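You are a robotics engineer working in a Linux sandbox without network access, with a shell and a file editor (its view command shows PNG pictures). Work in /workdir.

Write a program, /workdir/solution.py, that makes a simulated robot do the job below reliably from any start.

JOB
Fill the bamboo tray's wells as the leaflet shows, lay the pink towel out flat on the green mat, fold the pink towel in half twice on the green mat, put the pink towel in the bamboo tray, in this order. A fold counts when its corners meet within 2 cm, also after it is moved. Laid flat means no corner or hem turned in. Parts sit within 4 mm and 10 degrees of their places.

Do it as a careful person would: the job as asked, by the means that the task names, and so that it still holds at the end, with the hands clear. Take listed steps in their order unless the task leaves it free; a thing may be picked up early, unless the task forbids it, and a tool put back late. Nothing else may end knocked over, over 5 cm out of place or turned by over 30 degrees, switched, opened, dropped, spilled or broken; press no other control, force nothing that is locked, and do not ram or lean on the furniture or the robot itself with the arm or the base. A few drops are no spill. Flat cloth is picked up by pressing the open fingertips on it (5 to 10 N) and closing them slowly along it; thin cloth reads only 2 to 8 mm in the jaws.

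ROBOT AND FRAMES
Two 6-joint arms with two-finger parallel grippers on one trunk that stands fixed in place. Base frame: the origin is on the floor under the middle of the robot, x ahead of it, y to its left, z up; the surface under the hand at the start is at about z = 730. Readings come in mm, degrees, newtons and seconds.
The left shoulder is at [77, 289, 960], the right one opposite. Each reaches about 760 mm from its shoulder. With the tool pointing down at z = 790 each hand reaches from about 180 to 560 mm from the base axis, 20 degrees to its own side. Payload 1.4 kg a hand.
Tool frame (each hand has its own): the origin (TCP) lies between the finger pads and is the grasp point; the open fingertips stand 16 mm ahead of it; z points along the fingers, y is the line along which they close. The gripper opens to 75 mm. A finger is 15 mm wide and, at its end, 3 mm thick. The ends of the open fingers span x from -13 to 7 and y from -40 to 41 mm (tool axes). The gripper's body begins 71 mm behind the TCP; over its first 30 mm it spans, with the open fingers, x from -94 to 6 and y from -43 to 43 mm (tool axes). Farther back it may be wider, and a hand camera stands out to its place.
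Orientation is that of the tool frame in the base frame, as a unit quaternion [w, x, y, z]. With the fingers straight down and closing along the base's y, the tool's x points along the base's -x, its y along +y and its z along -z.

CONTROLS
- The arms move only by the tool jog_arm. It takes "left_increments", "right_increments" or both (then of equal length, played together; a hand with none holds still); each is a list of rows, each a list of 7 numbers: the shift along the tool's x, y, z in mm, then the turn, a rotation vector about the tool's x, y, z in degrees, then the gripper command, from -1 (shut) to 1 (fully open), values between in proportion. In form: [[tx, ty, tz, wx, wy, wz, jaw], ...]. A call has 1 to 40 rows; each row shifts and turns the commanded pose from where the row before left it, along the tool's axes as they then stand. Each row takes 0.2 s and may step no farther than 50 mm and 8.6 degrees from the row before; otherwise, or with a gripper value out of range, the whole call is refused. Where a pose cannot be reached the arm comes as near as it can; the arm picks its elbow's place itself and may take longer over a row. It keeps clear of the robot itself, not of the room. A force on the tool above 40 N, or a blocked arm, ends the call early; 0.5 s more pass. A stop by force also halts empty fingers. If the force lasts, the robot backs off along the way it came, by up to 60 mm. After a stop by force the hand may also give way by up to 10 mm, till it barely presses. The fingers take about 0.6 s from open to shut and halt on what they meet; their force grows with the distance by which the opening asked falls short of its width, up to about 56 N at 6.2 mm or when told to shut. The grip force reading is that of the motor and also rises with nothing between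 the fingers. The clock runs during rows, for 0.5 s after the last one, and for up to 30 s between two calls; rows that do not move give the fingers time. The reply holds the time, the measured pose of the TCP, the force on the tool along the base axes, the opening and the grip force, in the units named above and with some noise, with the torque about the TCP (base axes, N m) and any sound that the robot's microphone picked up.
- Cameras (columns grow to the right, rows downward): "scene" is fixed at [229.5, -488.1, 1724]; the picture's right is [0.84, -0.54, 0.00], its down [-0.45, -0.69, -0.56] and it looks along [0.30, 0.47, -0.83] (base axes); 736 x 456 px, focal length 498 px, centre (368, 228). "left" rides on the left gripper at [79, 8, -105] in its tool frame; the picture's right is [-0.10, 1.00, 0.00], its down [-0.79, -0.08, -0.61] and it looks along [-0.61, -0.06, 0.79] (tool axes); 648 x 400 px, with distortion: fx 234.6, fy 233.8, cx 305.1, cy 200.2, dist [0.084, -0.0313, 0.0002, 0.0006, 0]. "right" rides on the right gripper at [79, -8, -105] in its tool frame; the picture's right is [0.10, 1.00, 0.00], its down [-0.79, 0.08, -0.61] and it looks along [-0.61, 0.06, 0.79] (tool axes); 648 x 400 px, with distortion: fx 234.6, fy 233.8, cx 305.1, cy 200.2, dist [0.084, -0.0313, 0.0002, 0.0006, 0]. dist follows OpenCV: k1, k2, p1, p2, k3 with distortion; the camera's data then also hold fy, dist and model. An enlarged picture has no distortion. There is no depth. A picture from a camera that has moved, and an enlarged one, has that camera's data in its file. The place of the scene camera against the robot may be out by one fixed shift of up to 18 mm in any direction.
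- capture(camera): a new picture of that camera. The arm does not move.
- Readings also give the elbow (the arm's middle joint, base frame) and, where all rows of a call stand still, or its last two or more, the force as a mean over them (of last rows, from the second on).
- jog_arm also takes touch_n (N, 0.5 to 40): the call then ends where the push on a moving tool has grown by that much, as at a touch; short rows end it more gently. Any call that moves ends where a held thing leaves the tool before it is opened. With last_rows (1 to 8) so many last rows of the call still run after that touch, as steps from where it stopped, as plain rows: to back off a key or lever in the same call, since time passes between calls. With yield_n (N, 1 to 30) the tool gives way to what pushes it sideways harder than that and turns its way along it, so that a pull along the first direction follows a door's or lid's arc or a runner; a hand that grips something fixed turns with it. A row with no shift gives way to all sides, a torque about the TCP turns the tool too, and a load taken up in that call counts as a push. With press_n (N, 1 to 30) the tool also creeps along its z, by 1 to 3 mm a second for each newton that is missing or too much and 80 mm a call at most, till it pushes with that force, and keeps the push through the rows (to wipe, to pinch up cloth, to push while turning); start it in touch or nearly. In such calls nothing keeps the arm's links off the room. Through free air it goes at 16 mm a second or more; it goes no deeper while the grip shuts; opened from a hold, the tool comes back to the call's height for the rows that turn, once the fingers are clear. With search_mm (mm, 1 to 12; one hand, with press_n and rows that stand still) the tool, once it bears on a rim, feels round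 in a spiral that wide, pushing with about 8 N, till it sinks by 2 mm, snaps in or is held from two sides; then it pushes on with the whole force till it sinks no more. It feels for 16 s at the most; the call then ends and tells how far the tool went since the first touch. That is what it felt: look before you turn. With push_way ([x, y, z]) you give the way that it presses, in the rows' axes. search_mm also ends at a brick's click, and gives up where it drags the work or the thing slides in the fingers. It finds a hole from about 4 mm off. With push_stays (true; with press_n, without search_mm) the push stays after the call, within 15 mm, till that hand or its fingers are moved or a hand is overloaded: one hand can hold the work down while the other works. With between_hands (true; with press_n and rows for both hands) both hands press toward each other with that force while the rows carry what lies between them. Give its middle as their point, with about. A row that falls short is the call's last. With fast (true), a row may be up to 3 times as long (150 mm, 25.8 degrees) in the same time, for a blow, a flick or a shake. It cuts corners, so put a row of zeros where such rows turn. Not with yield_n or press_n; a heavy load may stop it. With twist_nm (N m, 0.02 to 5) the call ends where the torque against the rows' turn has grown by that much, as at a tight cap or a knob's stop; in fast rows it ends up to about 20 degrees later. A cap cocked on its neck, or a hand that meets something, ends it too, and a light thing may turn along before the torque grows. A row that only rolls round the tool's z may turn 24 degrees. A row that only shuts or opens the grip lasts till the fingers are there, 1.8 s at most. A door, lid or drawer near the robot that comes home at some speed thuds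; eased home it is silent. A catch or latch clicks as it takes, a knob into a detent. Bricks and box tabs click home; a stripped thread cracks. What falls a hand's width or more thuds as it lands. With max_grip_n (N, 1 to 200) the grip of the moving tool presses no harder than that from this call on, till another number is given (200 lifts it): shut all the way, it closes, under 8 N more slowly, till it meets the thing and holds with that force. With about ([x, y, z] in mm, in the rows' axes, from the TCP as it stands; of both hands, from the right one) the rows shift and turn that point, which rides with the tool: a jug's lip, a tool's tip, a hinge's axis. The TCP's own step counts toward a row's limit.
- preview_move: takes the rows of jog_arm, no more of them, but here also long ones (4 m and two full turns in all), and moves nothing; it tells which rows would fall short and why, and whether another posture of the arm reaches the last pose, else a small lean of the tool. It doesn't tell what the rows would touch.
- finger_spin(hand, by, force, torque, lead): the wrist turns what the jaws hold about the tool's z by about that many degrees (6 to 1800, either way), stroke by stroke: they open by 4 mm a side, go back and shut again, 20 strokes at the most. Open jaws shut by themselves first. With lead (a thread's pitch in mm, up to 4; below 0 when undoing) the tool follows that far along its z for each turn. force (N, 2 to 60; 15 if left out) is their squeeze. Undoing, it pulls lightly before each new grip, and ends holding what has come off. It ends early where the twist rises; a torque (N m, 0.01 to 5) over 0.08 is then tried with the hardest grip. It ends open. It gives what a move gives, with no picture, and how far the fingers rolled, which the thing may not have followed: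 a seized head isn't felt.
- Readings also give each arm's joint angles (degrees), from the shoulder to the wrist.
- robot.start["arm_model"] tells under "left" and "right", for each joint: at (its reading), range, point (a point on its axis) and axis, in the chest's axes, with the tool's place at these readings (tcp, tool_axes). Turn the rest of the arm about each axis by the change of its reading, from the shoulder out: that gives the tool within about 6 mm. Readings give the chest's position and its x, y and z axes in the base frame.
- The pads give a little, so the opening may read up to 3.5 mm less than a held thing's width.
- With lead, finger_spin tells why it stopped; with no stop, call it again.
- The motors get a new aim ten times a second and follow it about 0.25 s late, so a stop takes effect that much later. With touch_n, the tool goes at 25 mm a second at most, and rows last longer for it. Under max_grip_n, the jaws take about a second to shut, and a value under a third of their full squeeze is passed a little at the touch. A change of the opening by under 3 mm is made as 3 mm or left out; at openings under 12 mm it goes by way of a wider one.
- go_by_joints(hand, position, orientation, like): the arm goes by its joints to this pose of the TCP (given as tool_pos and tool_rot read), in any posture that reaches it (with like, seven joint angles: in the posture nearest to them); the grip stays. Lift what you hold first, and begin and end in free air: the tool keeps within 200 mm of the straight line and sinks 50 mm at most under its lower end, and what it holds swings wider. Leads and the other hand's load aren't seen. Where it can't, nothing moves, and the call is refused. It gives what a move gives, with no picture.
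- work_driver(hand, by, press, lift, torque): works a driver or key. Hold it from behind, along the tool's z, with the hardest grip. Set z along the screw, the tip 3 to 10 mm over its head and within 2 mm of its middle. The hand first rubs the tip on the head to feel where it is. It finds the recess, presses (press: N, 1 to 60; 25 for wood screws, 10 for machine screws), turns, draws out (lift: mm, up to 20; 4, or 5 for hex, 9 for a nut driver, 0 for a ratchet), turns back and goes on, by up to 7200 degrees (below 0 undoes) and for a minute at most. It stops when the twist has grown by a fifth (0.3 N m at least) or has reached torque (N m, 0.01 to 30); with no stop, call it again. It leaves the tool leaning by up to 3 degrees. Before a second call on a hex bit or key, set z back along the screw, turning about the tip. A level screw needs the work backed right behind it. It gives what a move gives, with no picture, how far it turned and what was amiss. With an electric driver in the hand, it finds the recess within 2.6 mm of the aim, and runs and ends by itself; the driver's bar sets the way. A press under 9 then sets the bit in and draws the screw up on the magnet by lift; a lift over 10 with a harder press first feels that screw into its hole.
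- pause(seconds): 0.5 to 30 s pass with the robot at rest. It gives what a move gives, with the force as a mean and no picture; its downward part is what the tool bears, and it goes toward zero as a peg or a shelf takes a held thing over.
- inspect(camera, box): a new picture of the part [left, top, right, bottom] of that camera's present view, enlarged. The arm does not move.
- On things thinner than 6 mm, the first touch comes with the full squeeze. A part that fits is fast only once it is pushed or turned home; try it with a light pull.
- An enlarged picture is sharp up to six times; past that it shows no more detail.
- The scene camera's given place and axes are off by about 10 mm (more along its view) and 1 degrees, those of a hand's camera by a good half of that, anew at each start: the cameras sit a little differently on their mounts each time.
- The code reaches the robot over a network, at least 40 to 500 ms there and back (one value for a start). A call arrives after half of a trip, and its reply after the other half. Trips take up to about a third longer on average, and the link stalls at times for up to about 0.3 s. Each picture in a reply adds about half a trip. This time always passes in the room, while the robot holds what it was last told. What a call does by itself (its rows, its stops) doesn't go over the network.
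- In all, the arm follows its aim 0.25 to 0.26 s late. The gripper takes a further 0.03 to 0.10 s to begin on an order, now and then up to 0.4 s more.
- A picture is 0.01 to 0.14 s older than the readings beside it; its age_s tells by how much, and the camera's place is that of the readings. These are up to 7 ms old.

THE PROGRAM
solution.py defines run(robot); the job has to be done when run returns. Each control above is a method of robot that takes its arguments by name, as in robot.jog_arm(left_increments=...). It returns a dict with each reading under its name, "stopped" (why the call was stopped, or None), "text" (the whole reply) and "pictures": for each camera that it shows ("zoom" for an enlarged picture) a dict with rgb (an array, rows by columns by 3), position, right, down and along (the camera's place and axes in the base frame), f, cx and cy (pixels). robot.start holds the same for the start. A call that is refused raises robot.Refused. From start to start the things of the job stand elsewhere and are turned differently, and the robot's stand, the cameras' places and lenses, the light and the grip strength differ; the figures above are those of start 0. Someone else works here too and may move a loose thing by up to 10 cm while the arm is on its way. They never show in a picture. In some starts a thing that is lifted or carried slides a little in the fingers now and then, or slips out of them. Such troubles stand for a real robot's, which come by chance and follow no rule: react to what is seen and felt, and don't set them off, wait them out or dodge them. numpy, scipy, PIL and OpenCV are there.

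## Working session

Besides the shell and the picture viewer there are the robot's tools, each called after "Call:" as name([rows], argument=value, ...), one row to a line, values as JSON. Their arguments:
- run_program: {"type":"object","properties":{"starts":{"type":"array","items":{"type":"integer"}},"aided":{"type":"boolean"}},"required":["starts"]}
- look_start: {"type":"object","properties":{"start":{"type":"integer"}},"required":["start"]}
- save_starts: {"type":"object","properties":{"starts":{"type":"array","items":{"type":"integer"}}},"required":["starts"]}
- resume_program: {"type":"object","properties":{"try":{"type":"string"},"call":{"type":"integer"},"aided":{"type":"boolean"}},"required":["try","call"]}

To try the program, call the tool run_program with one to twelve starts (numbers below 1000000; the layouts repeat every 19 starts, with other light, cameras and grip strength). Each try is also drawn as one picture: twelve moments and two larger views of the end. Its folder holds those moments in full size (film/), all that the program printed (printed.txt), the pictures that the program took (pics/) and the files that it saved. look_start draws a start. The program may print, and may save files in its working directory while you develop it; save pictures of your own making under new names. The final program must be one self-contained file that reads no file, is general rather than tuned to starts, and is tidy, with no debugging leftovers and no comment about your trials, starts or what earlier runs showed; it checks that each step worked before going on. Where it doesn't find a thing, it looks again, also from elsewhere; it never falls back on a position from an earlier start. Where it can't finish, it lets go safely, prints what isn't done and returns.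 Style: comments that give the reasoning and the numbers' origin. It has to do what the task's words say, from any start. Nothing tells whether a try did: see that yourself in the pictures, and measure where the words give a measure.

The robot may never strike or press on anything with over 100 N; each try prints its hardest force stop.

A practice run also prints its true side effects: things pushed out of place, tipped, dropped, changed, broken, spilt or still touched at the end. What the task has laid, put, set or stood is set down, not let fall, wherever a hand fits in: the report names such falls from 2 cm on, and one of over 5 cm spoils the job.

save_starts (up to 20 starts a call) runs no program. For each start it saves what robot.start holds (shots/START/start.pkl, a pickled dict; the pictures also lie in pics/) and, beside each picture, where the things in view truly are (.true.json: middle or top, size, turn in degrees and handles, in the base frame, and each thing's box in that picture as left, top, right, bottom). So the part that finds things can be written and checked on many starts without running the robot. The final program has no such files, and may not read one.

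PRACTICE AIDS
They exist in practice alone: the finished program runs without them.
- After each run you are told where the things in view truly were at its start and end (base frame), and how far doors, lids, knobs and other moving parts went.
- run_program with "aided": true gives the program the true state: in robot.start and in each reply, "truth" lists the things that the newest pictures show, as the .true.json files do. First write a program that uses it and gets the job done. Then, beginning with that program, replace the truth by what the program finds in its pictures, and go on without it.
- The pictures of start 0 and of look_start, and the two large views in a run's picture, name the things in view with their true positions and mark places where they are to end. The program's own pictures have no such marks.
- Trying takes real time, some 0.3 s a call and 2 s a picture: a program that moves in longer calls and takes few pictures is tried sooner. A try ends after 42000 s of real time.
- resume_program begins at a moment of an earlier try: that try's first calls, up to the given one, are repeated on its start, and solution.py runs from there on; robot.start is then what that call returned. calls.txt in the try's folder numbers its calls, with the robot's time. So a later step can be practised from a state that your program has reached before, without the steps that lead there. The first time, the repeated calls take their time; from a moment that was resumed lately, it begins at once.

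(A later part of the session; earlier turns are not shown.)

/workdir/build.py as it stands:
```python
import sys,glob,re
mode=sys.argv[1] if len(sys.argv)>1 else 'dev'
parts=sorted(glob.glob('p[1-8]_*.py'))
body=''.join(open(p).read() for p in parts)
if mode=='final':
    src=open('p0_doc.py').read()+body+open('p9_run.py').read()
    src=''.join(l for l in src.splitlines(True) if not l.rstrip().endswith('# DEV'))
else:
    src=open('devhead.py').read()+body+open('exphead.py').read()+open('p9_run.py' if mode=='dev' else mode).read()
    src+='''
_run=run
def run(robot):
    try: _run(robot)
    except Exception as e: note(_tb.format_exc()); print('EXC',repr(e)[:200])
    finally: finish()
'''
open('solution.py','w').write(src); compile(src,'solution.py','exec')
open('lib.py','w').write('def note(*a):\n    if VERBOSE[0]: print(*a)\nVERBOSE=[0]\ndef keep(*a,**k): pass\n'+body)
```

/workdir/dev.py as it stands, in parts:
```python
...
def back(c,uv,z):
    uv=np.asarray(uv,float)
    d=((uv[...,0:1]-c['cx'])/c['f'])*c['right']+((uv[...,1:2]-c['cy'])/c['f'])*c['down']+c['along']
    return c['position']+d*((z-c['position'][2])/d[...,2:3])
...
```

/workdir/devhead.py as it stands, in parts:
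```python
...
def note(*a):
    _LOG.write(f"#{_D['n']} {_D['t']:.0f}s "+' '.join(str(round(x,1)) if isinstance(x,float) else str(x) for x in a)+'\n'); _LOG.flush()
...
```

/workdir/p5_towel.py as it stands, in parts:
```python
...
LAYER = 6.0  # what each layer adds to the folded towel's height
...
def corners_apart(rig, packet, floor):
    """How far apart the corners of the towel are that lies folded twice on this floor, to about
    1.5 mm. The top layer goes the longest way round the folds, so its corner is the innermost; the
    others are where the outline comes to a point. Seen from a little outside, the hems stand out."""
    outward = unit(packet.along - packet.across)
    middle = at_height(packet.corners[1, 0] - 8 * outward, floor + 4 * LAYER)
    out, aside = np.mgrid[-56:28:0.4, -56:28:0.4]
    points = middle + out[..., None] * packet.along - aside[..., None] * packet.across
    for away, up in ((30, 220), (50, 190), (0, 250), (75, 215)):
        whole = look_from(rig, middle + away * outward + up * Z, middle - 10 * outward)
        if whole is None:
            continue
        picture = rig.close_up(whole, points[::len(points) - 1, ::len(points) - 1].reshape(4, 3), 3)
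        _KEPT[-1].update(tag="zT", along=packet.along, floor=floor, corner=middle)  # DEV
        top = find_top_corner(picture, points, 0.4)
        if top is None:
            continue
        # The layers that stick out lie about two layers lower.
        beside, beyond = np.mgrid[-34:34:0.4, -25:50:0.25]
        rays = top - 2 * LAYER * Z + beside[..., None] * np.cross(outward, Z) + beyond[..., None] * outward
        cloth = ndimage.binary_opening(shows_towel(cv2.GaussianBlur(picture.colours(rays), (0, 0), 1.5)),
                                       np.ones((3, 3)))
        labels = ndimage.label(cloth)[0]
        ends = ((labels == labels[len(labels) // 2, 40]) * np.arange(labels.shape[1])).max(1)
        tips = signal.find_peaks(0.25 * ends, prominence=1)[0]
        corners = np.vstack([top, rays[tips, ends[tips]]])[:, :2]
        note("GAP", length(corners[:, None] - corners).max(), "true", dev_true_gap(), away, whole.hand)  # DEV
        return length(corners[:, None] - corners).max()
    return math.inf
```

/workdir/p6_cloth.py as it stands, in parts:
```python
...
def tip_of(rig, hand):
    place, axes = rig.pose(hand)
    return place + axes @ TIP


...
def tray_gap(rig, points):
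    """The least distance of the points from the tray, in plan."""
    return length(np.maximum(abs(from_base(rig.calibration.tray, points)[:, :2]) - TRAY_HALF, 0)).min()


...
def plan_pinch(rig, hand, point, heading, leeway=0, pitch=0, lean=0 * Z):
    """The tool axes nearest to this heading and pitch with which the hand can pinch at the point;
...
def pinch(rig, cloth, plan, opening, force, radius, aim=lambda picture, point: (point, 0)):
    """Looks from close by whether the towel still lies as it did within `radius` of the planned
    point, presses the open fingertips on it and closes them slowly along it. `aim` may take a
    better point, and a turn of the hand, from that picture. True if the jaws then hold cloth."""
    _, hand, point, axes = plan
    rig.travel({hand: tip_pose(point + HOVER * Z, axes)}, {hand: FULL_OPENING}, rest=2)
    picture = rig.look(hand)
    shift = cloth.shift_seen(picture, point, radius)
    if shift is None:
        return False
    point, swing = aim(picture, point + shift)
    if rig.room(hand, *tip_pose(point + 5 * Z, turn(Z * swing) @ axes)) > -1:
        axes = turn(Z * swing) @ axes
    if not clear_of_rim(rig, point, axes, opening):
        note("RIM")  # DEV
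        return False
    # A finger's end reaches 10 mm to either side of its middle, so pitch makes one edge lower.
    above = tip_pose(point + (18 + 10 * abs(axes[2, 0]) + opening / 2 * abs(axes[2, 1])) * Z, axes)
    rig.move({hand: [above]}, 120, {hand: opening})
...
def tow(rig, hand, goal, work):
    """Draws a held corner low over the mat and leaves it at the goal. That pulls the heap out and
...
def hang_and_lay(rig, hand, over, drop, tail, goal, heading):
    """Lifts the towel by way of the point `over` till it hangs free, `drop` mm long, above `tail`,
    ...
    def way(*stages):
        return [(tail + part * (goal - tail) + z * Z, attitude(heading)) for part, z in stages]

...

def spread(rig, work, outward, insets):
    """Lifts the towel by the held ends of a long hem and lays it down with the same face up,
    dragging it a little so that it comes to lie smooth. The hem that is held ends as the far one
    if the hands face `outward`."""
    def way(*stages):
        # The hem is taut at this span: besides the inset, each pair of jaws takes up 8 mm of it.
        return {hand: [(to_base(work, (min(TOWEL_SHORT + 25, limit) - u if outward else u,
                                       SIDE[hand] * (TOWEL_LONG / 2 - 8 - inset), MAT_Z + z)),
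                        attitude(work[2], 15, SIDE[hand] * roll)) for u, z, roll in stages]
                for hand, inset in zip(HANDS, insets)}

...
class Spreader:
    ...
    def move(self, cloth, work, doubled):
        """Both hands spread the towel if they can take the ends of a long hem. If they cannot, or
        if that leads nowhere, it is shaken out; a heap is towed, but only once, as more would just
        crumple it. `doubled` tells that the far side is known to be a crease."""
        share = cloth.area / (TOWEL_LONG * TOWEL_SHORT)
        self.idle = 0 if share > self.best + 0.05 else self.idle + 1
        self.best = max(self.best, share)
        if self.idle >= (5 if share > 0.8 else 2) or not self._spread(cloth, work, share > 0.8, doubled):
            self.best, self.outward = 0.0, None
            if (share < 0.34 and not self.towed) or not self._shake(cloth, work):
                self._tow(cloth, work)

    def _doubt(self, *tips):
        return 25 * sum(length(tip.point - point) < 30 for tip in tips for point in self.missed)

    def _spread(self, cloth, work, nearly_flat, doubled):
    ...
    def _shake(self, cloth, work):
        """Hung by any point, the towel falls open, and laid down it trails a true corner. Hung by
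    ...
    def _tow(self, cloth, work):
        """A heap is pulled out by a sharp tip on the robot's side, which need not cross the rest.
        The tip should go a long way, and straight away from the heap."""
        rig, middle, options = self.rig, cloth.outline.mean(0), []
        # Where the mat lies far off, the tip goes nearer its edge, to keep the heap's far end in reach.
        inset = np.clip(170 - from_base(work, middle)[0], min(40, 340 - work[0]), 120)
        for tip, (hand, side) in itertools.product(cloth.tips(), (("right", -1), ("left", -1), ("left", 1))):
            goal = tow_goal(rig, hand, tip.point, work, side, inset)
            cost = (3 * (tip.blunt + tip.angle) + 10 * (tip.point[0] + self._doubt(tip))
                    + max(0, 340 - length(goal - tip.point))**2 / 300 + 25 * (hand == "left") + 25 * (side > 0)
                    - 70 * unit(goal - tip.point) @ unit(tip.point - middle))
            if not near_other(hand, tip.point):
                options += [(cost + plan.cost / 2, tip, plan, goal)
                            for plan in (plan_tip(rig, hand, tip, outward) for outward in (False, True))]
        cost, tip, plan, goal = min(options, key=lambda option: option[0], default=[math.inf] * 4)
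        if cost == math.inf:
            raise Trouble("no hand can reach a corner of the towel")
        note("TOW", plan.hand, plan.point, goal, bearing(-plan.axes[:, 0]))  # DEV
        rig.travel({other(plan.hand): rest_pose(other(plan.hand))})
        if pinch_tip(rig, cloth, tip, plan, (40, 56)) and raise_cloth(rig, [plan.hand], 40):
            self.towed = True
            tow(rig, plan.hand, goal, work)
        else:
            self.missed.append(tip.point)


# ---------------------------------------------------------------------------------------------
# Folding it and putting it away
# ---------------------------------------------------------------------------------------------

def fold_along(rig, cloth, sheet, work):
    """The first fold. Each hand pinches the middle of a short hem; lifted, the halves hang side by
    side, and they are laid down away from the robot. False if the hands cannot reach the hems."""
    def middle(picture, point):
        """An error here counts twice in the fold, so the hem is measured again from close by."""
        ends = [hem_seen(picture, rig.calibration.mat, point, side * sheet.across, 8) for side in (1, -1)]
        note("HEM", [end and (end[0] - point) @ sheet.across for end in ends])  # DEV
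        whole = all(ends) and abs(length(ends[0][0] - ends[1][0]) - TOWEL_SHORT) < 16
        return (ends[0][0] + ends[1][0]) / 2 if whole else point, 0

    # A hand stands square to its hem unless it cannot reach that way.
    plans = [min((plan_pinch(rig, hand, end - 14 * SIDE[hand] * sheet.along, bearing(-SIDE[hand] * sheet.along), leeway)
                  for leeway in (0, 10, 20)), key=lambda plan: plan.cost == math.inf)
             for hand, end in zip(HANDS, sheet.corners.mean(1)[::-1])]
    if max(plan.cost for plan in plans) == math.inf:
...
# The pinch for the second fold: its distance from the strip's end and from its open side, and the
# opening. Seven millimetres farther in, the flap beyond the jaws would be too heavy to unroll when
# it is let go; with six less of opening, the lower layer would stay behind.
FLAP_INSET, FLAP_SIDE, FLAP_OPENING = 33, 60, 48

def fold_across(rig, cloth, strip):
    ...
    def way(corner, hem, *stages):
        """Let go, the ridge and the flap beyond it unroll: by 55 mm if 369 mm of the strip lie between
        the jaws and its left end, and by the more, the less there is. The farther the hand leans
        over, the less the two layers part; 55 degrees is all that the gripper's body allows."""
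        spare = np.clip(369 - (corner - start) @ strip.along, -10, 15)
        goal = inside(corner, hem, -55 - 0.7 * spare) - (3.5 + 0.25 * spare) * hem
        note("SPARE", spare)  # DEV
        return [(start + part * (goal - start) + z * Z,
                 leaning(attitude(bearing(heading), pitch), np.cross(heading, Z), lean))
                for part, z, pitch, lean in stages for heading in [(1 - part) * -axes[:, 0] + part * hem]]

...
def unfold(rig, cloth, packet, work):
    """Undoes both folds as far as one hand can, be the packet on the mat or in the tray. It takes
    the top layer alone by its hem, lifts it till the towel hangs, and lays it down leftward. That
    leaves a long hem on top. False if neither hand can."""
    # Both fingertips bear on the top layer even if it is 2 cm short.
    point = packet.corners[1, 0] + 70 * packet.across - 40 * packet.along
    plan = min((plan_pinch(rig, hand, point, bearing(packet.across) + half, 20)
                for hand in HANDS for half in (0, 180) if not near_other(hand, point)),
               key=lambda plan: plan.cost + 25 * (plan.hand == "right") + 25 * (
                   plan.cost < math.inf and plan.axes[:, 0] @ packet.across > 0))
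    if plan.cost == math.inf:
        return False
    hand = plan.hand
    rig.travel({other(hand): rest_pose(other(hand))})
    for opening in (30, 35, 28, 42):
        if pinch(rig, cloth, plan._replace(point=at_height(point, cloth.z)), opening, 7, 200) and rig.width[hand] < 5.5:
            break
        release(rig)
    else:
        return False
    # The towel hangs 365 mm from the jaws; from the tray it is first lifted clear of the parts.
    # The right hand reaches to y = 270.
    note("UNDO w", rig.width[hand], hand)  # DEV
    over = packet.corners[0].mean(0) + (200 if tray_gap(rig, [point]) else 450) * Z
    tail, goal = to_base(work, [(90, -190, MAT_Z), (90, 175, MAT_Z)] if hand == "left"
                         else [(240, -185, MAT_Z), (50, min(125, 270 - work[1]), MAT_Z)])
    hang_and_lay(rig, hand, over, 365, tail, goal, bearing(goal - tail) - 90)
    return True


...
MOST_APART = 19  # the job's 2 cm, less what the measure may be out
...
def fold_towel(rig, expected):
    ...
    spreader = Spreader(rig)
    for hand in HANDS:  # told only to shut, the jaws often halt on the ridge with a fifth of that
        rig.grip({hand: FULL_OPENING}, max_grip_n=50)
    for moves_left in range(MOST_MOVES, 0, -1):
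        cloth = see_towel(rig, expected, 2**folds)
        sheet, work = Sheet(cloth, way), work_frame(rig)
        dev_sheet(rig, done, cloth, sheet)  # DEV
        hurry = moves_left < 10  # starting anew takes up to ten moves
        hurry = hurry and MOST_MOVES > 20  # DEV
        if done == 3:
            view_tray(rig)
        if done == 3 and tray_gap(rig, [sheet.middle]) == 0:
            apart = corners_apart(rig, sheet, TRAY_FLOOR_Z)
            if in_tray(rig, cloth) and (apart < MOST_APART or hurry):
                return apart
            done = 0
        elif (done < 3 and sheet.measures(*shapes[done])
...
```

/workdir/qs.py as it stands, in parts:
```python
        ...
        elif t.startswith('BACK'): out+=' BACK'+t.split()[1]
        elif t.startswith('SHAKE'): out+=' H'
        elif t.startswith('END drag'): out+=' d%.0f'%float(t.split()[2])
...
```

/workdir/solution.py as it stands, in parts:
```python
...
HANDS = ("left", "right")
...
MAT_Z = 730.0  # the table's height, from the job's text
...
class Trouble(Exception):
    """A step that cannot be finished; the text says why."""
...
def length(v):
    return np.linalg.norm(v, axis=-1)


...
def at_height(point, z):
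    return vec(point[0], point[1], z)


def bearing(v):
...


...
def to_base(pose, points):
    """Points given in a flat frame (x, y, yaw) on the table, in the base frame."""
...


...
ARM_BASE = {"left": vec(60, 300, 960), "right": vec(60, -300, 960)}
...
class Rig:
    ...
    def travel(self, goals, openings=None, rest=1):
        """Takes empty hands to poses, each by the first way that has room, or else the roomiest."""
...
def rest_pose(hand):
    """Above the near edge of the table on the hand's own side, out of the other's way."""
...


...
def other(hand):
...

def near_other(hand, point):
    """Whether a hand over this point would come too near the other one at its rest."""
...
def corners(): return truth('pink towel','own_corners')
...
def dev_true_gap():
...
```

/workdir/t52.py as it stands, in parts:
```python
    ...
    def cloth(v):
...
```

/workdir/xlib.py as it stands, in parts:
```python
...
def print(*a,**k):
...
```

```bash
cd /workdir && cp p6_cloth.py p6_108.txt && python - <<'E'
s=open('p6_cloth.py').read()
def rep(a,b):
    global s
    assert s.count(a)==1,(a,s.count(a)); s=s.replace(a,b)
rep('''# opening. Seven millimetres farther in, the flap beyond the jaws would be too heavy to unroll when
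# it is let go; with six less of opening, the lower layer would stay behind.
FLAP_INSET, FLAP_SIDE, FLAP_OPENING = 33, 60, 48''','''# opening. Seven millimetres farther in, the flap beyond the jaws would be too heavy to unroll when
# it is let go; with six less of opening, the lower layer would often stay behind.
FLAP_INSET, FLAP_SIDE, FLAP_OPENING = 31, 60, 54''')
rep('''unroll: by 55 mm if 369''','''unroll: by 58 mm if 369''')
rep('''-55 - 0.7 * spare''','''-58 - 0.7 * spare''')
rep('''def spread(rig, work, outward, insets):''','''def lay_anew(rig, hand, middle, work):
    """Lays the towel, which one hand has pinched somewhere and which hangs about 365 mm from
    there, down leftward. From the tray it is first lifted clear of the parts. The right hand
    reaches to y = 270."""
    over = at_height(middle, MAT_Z + (200 if tray_gap(rig, [tip_of(rig, hand)]) else 450))
    tail, goal = to_base(work, [(90, -190, MAT_Z), (90, 175, MAT_Z)] if hand == "left"
                         else [(240, -185, MAT_Z), (50, min(125, 270 - work[1]), MAT_Z)])
    hang_and_lay(rig, hand, over, 365, tail, goal, bearing(goal - tail) - 90)


def spread(rig, work, outward, insets):''')
rep('''    # The towel hangs 365 mm from the jaws; from the tray it is first lifted clear of the parts.
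    # The right hand reaches to y = 270.
    note("UNDO w", rig.width[hand], hand)  # DEV
    over = packet.corners[0].mean(0) + (200 if tray_gap(rig, [point]) else 450) * Z
    tail, goal = to_base(work, [(90, -190, MAT_Z), (90, 175, MAT_Z)] if hand == "left"
                         else [(240, -185, MAT_Z), (50, min(125, 270 - work[1]), MAT_Z)])
    hang_and_lay(rig, hand, over, 365, tail, goal, bearing(goal - tail) - 90)
''','''    note("UNDO w", rig.width[hand], hand)  # DEV
    lay_anew(rig, hand, packet.corners[0].mean(0), work)
''')
rep('''        if self.idle >= (5 if share > 0.8 else 2) or not self._spread(cloth, work, share > 0.8, doubled):
            self.best, self.outward = 0.0, None
            if (share < 0.34 and not self.towed) or not self._shake(cloth, work):
                self._tow(cloth, work)
''','''        if tray_gap(self.rig, [cloth.outline.mean(0)]) == 0:
            self._fetch(cloth, work)
        elif self.idle >= (5 if share > 0.8 else 2) or not self._spread(cloth, work, share > 0.8, doubled):
            self.best, self.outward = 0.0, None
            ways = (self._tow, self._shake) if share < 0.34 and not self.towed else (self._shake, self._tow)
            if not any(way(cloth, work) for way in ways):
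                self._fetch(cloth, work)
''')
rep('''        The tip should go a long way, and straight away from the heap."""''','''        The tip should go a long way, and straight away from the heap. False if none is in reach."""''')
rep('''            raise Trouble("no hand can reach a corner of the towel")
''','''            return False
''')
rep('''            tow(rig, plan.hand, goal, work)
        else:
            self.missed.append(tip.point)
''','''            tow(rig, plan.hand, goal, work)
        else:
            self.missed.append(tip.point)
        return True

    def _fetch(self, cloth, work):
        """Where no corner can be got at, as in the tray, the towel is taken by any point that is
        at least 15 mm inside its outline."""
        rig, middle, outline = self.rig, cloth.outline.mean(0), np.float32(cloth.outline[:, :2])
        points = [middle] + [middle + part * (edge - middle) for edge in cloth.outline[::30] for part in (0.4, 0.8)]
        plan = min((plan_pinch(rig, hand, point, bearing(point - ARM_BASE[hand]), 60)
                    for point in points for hand in HANDS if not near_other(hand, point)
                    and cv2.pointPolygonTest(outline, point[:2].tolist(), True) > 15),
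                   key=lambda plan: plan.cost + self._doubt(plan), default=None)
        if plan is None or plan.cost == math.inf:
            raise Trouble("no hand can reach the towel")
        note("FETCH", plan.hand, plan.point)  # DEV
        rig.travel({other(plan.hand): rest_pose(other(plan.hand))})
        if pinch(rig, cloth, plan._replace(point=plan.point + 3 * LAYER * Z), 34, 7, 200):
            lay_anew(rig, plan.hand, middle, work)
        else:
            self.missed.append(plan.point)
''')
open('p6_cloth.py','w').write(s)
s=open('p5_towel.py').read()
rep('''        note("GAP", length(corners[:, None] - corners).max(), "true", dev_true_gap(), away, whole.hand)  # DEV
        return length(corners[:, None] - corners).max()
''','''        apart = length(corners[:, None] - corners).max()
        note("GAP", apart, "true", dev_true_gap(), away, whole.hand)  # DEV
        # The layers' thickness alone parts the corners by more; here the top one must be turned back.
        if apart > 8.5:
            return apart
''')
open('p5_towel.py','w').write(s)
s=open('qs.py').read()
rep("        elif t.startswith('SHAKE')","        elif t.startswith('FETCH'): out+=' fetch'\n        elif t.startswith('DONE'): out+=' [DONE]'\n        elif t.startswith('SHAKE')")
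open('qs.py','w').write(s)
E
cat > exp_full.py <<'E'
MOST_MOVES=28
import random
_ca,_un,_st=corners_apart,unfold,see_towel
_N=[0,0]
def see_towel(*a):
    _N[0]+=1; return _st(*a)
def corners_apart(rig,packet,floor):
    a=_ca(rig,packet,floor)
    if floor>MAT_Z+1 and a<MOST_APART:
        note('DONE',_N[0],a,dev_true_gap()); print('DONE at move',_N[0],'gate',round(a,1),'true',dev_true_gap()); _N[1]=1
        if _N[0]<MOST_MOVES-8: return 30
    return a
def unfold(rig,cloth,packet,work):
    if _N[1] and _N[0]>MOST_MOVES-6: raise SystemError('enough')
    if _N[1] and tray_gap(rig,[packet.middle])==0 and random.SystemRandom().random()<0.35: return False
    return _un(rig,cloth,packet,work)
E
cat p9_run.py >> exp_full.py; sed -i 's/hurry = hurry and MOST_MOVES > 20  # DEV/hurry = hurry and MOST_MOVES > 40  # DEV/' p6_cloth.py; python build.py exp_full.py && python -m pyflakes solution.py 2>/dev/null | head; cat devhead.py; nproc
```

```text
import pickle as _pk, time as _time, os as _os, traceback as _tb, copy as _copy
import numpy as _np
_np.set_printoptions(suppress=True, linewidth=200, precision=1)
_LOG=open('log.txt','w'); _KEPT=[]; _STATES={}; _D={'n':0,'t':0,'truth':None,'rig':None,'t0':_time.time()}
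def note(*a):
    _LOG.write(f"#{_D['n']} {_D['t']:.0f}s "+' '.join(str(round(x,1)) if isinstance(x,float) else str(x) for x in a)+'\n'); _LOG.flush()
def keep(tag,picture,**extra):
    d={k:v for k,v in picture.__dict__.items() if k!='rgb'}
    d.update(extra); d.update(tag=tag,n=_D['n'],truth=_D['truth'],rgb=picture.rgb.round().astype('uint8'))
    import cv2
    d['rgb']=cv2.imencode('.png',d['rgb'])[1]
    if _D['rig'] is not None: d['state']=_D['rig'].calibration.state.copy()
    _KEPT.append(d)
def truth(name,key='centre'):
    for t in _D['truth'] or []:
        if t['name']==name and key in t: return _np.array(t[key])
class Proxy:
    def __init__(s,robot): s._r=robot; s.start=robot.start; s.Refused=robot.Refused; _D['truth']=robot.start.get('truth')
    def __getattr__(s,name):
        f=getattr(s._r,name)
        def call(**k):
            if _D['rig'] is not None:
                _STATES[_D['n']]=_copy.deepcopy({a:b for a,b in _D['rig'].__dict__.items() if a not in('robot','reply','calibration')}|{'cal':_D['rig'].calibration.__dict__})
            _D['n']+=1; r=f(**k); _D['t']=r.get('t',_D['t'])
            if r.get('truth'):
                old={(t['name'],'centre' in t):t for t in _D['truth'] or []}; old.update({(t['name'],'centre' in t):t for t in r['truth']}); _D['truth']=list(old.values())
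            if name not in('capture','inspect'):
                extra=[l[:170] for l in r['text'].split('\n') if not l.startswith(('left_','right_','chest','t:','right joints','left joints'))]
                hs=[h for h in('left','right') if h+'_increments' in k]
                note('  jog',len(k.get(hs[0]+'_increments')) if hs else name,{a:b for a,b in k.items() if 'incr' not in a} or '',*[f"{h[0]} {r[h+'_tool_pos']} F{r[h+'_ft_force']} w{r[h+'_width']} g{r[h+'_gripper_force']}" for h in hs],extra or '')
            return r
        return call
def scene(rig,tag='scene',P=None,rad=300):
    if P is None: d=rig.robot.capture(camera='scene')['pictures']['scene']; rig.scene0={k:v for k,v in d.items() if k!='rgb'}
    else:
        c=rig.scene0; dd=_np.array(P,float)-c['position']; z=dd@c['along']; u=c['cx']+c['f']*(dd@c['right'])/z; v=c['cy']+c['f']*(dd@c['down'])/z; r=c['f']*rad/z
        u=min(max(u,20),716); v=min(max(v,20),436)
        d=rig.robot.inspect(camera='scene',box=[int(x) for x in(max(0,u-r),max(0,v-r*.62),min(736,u+r),min(456,v+r*.62))])['pictures']['zoom']
    keep(tag,Picture(d))
def make_rig(robot,resume=None):
    robot=Proxy(robot)
    if resume is None:
        rig=Rig(robot); rig.scene0={k:v for k,v in robot.start['pictures']['scene'].items() if k!='rgb'}
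    else:
        st=_pk.load(open(f'/workdir/runs/{resume[0]}/states.pkl','rb'))[resume[1]]
        rig=Rig.__new__(Rig); rig.calibration=Calibration.__new__(Calibration); rig.calibration.__dict__.update(st.pop('cal')); rig.__dict__.update(st); rig.robot=robot; _D['n']=resume[1]
        rig._read(robot.start); rig.aim=dict(rig.joints)
    _D['rig']=rig; return rig
def finish():
    if _D['rig'] is not None: _STATES[_D['n']]=_copy.deepcopy({a:b for a,b in _D['rig'].__dict__.items() if a not in('robot','reply','calibration')}|{'cal':_D['rig'].calibration.__dict__})
    note('real time',_time.time()-_D['t0']); _pk.dump(_KEPT,open('kept.pkl','wb')); _pk.dump(_STATES,open('states.pkl','wb'))
2
```

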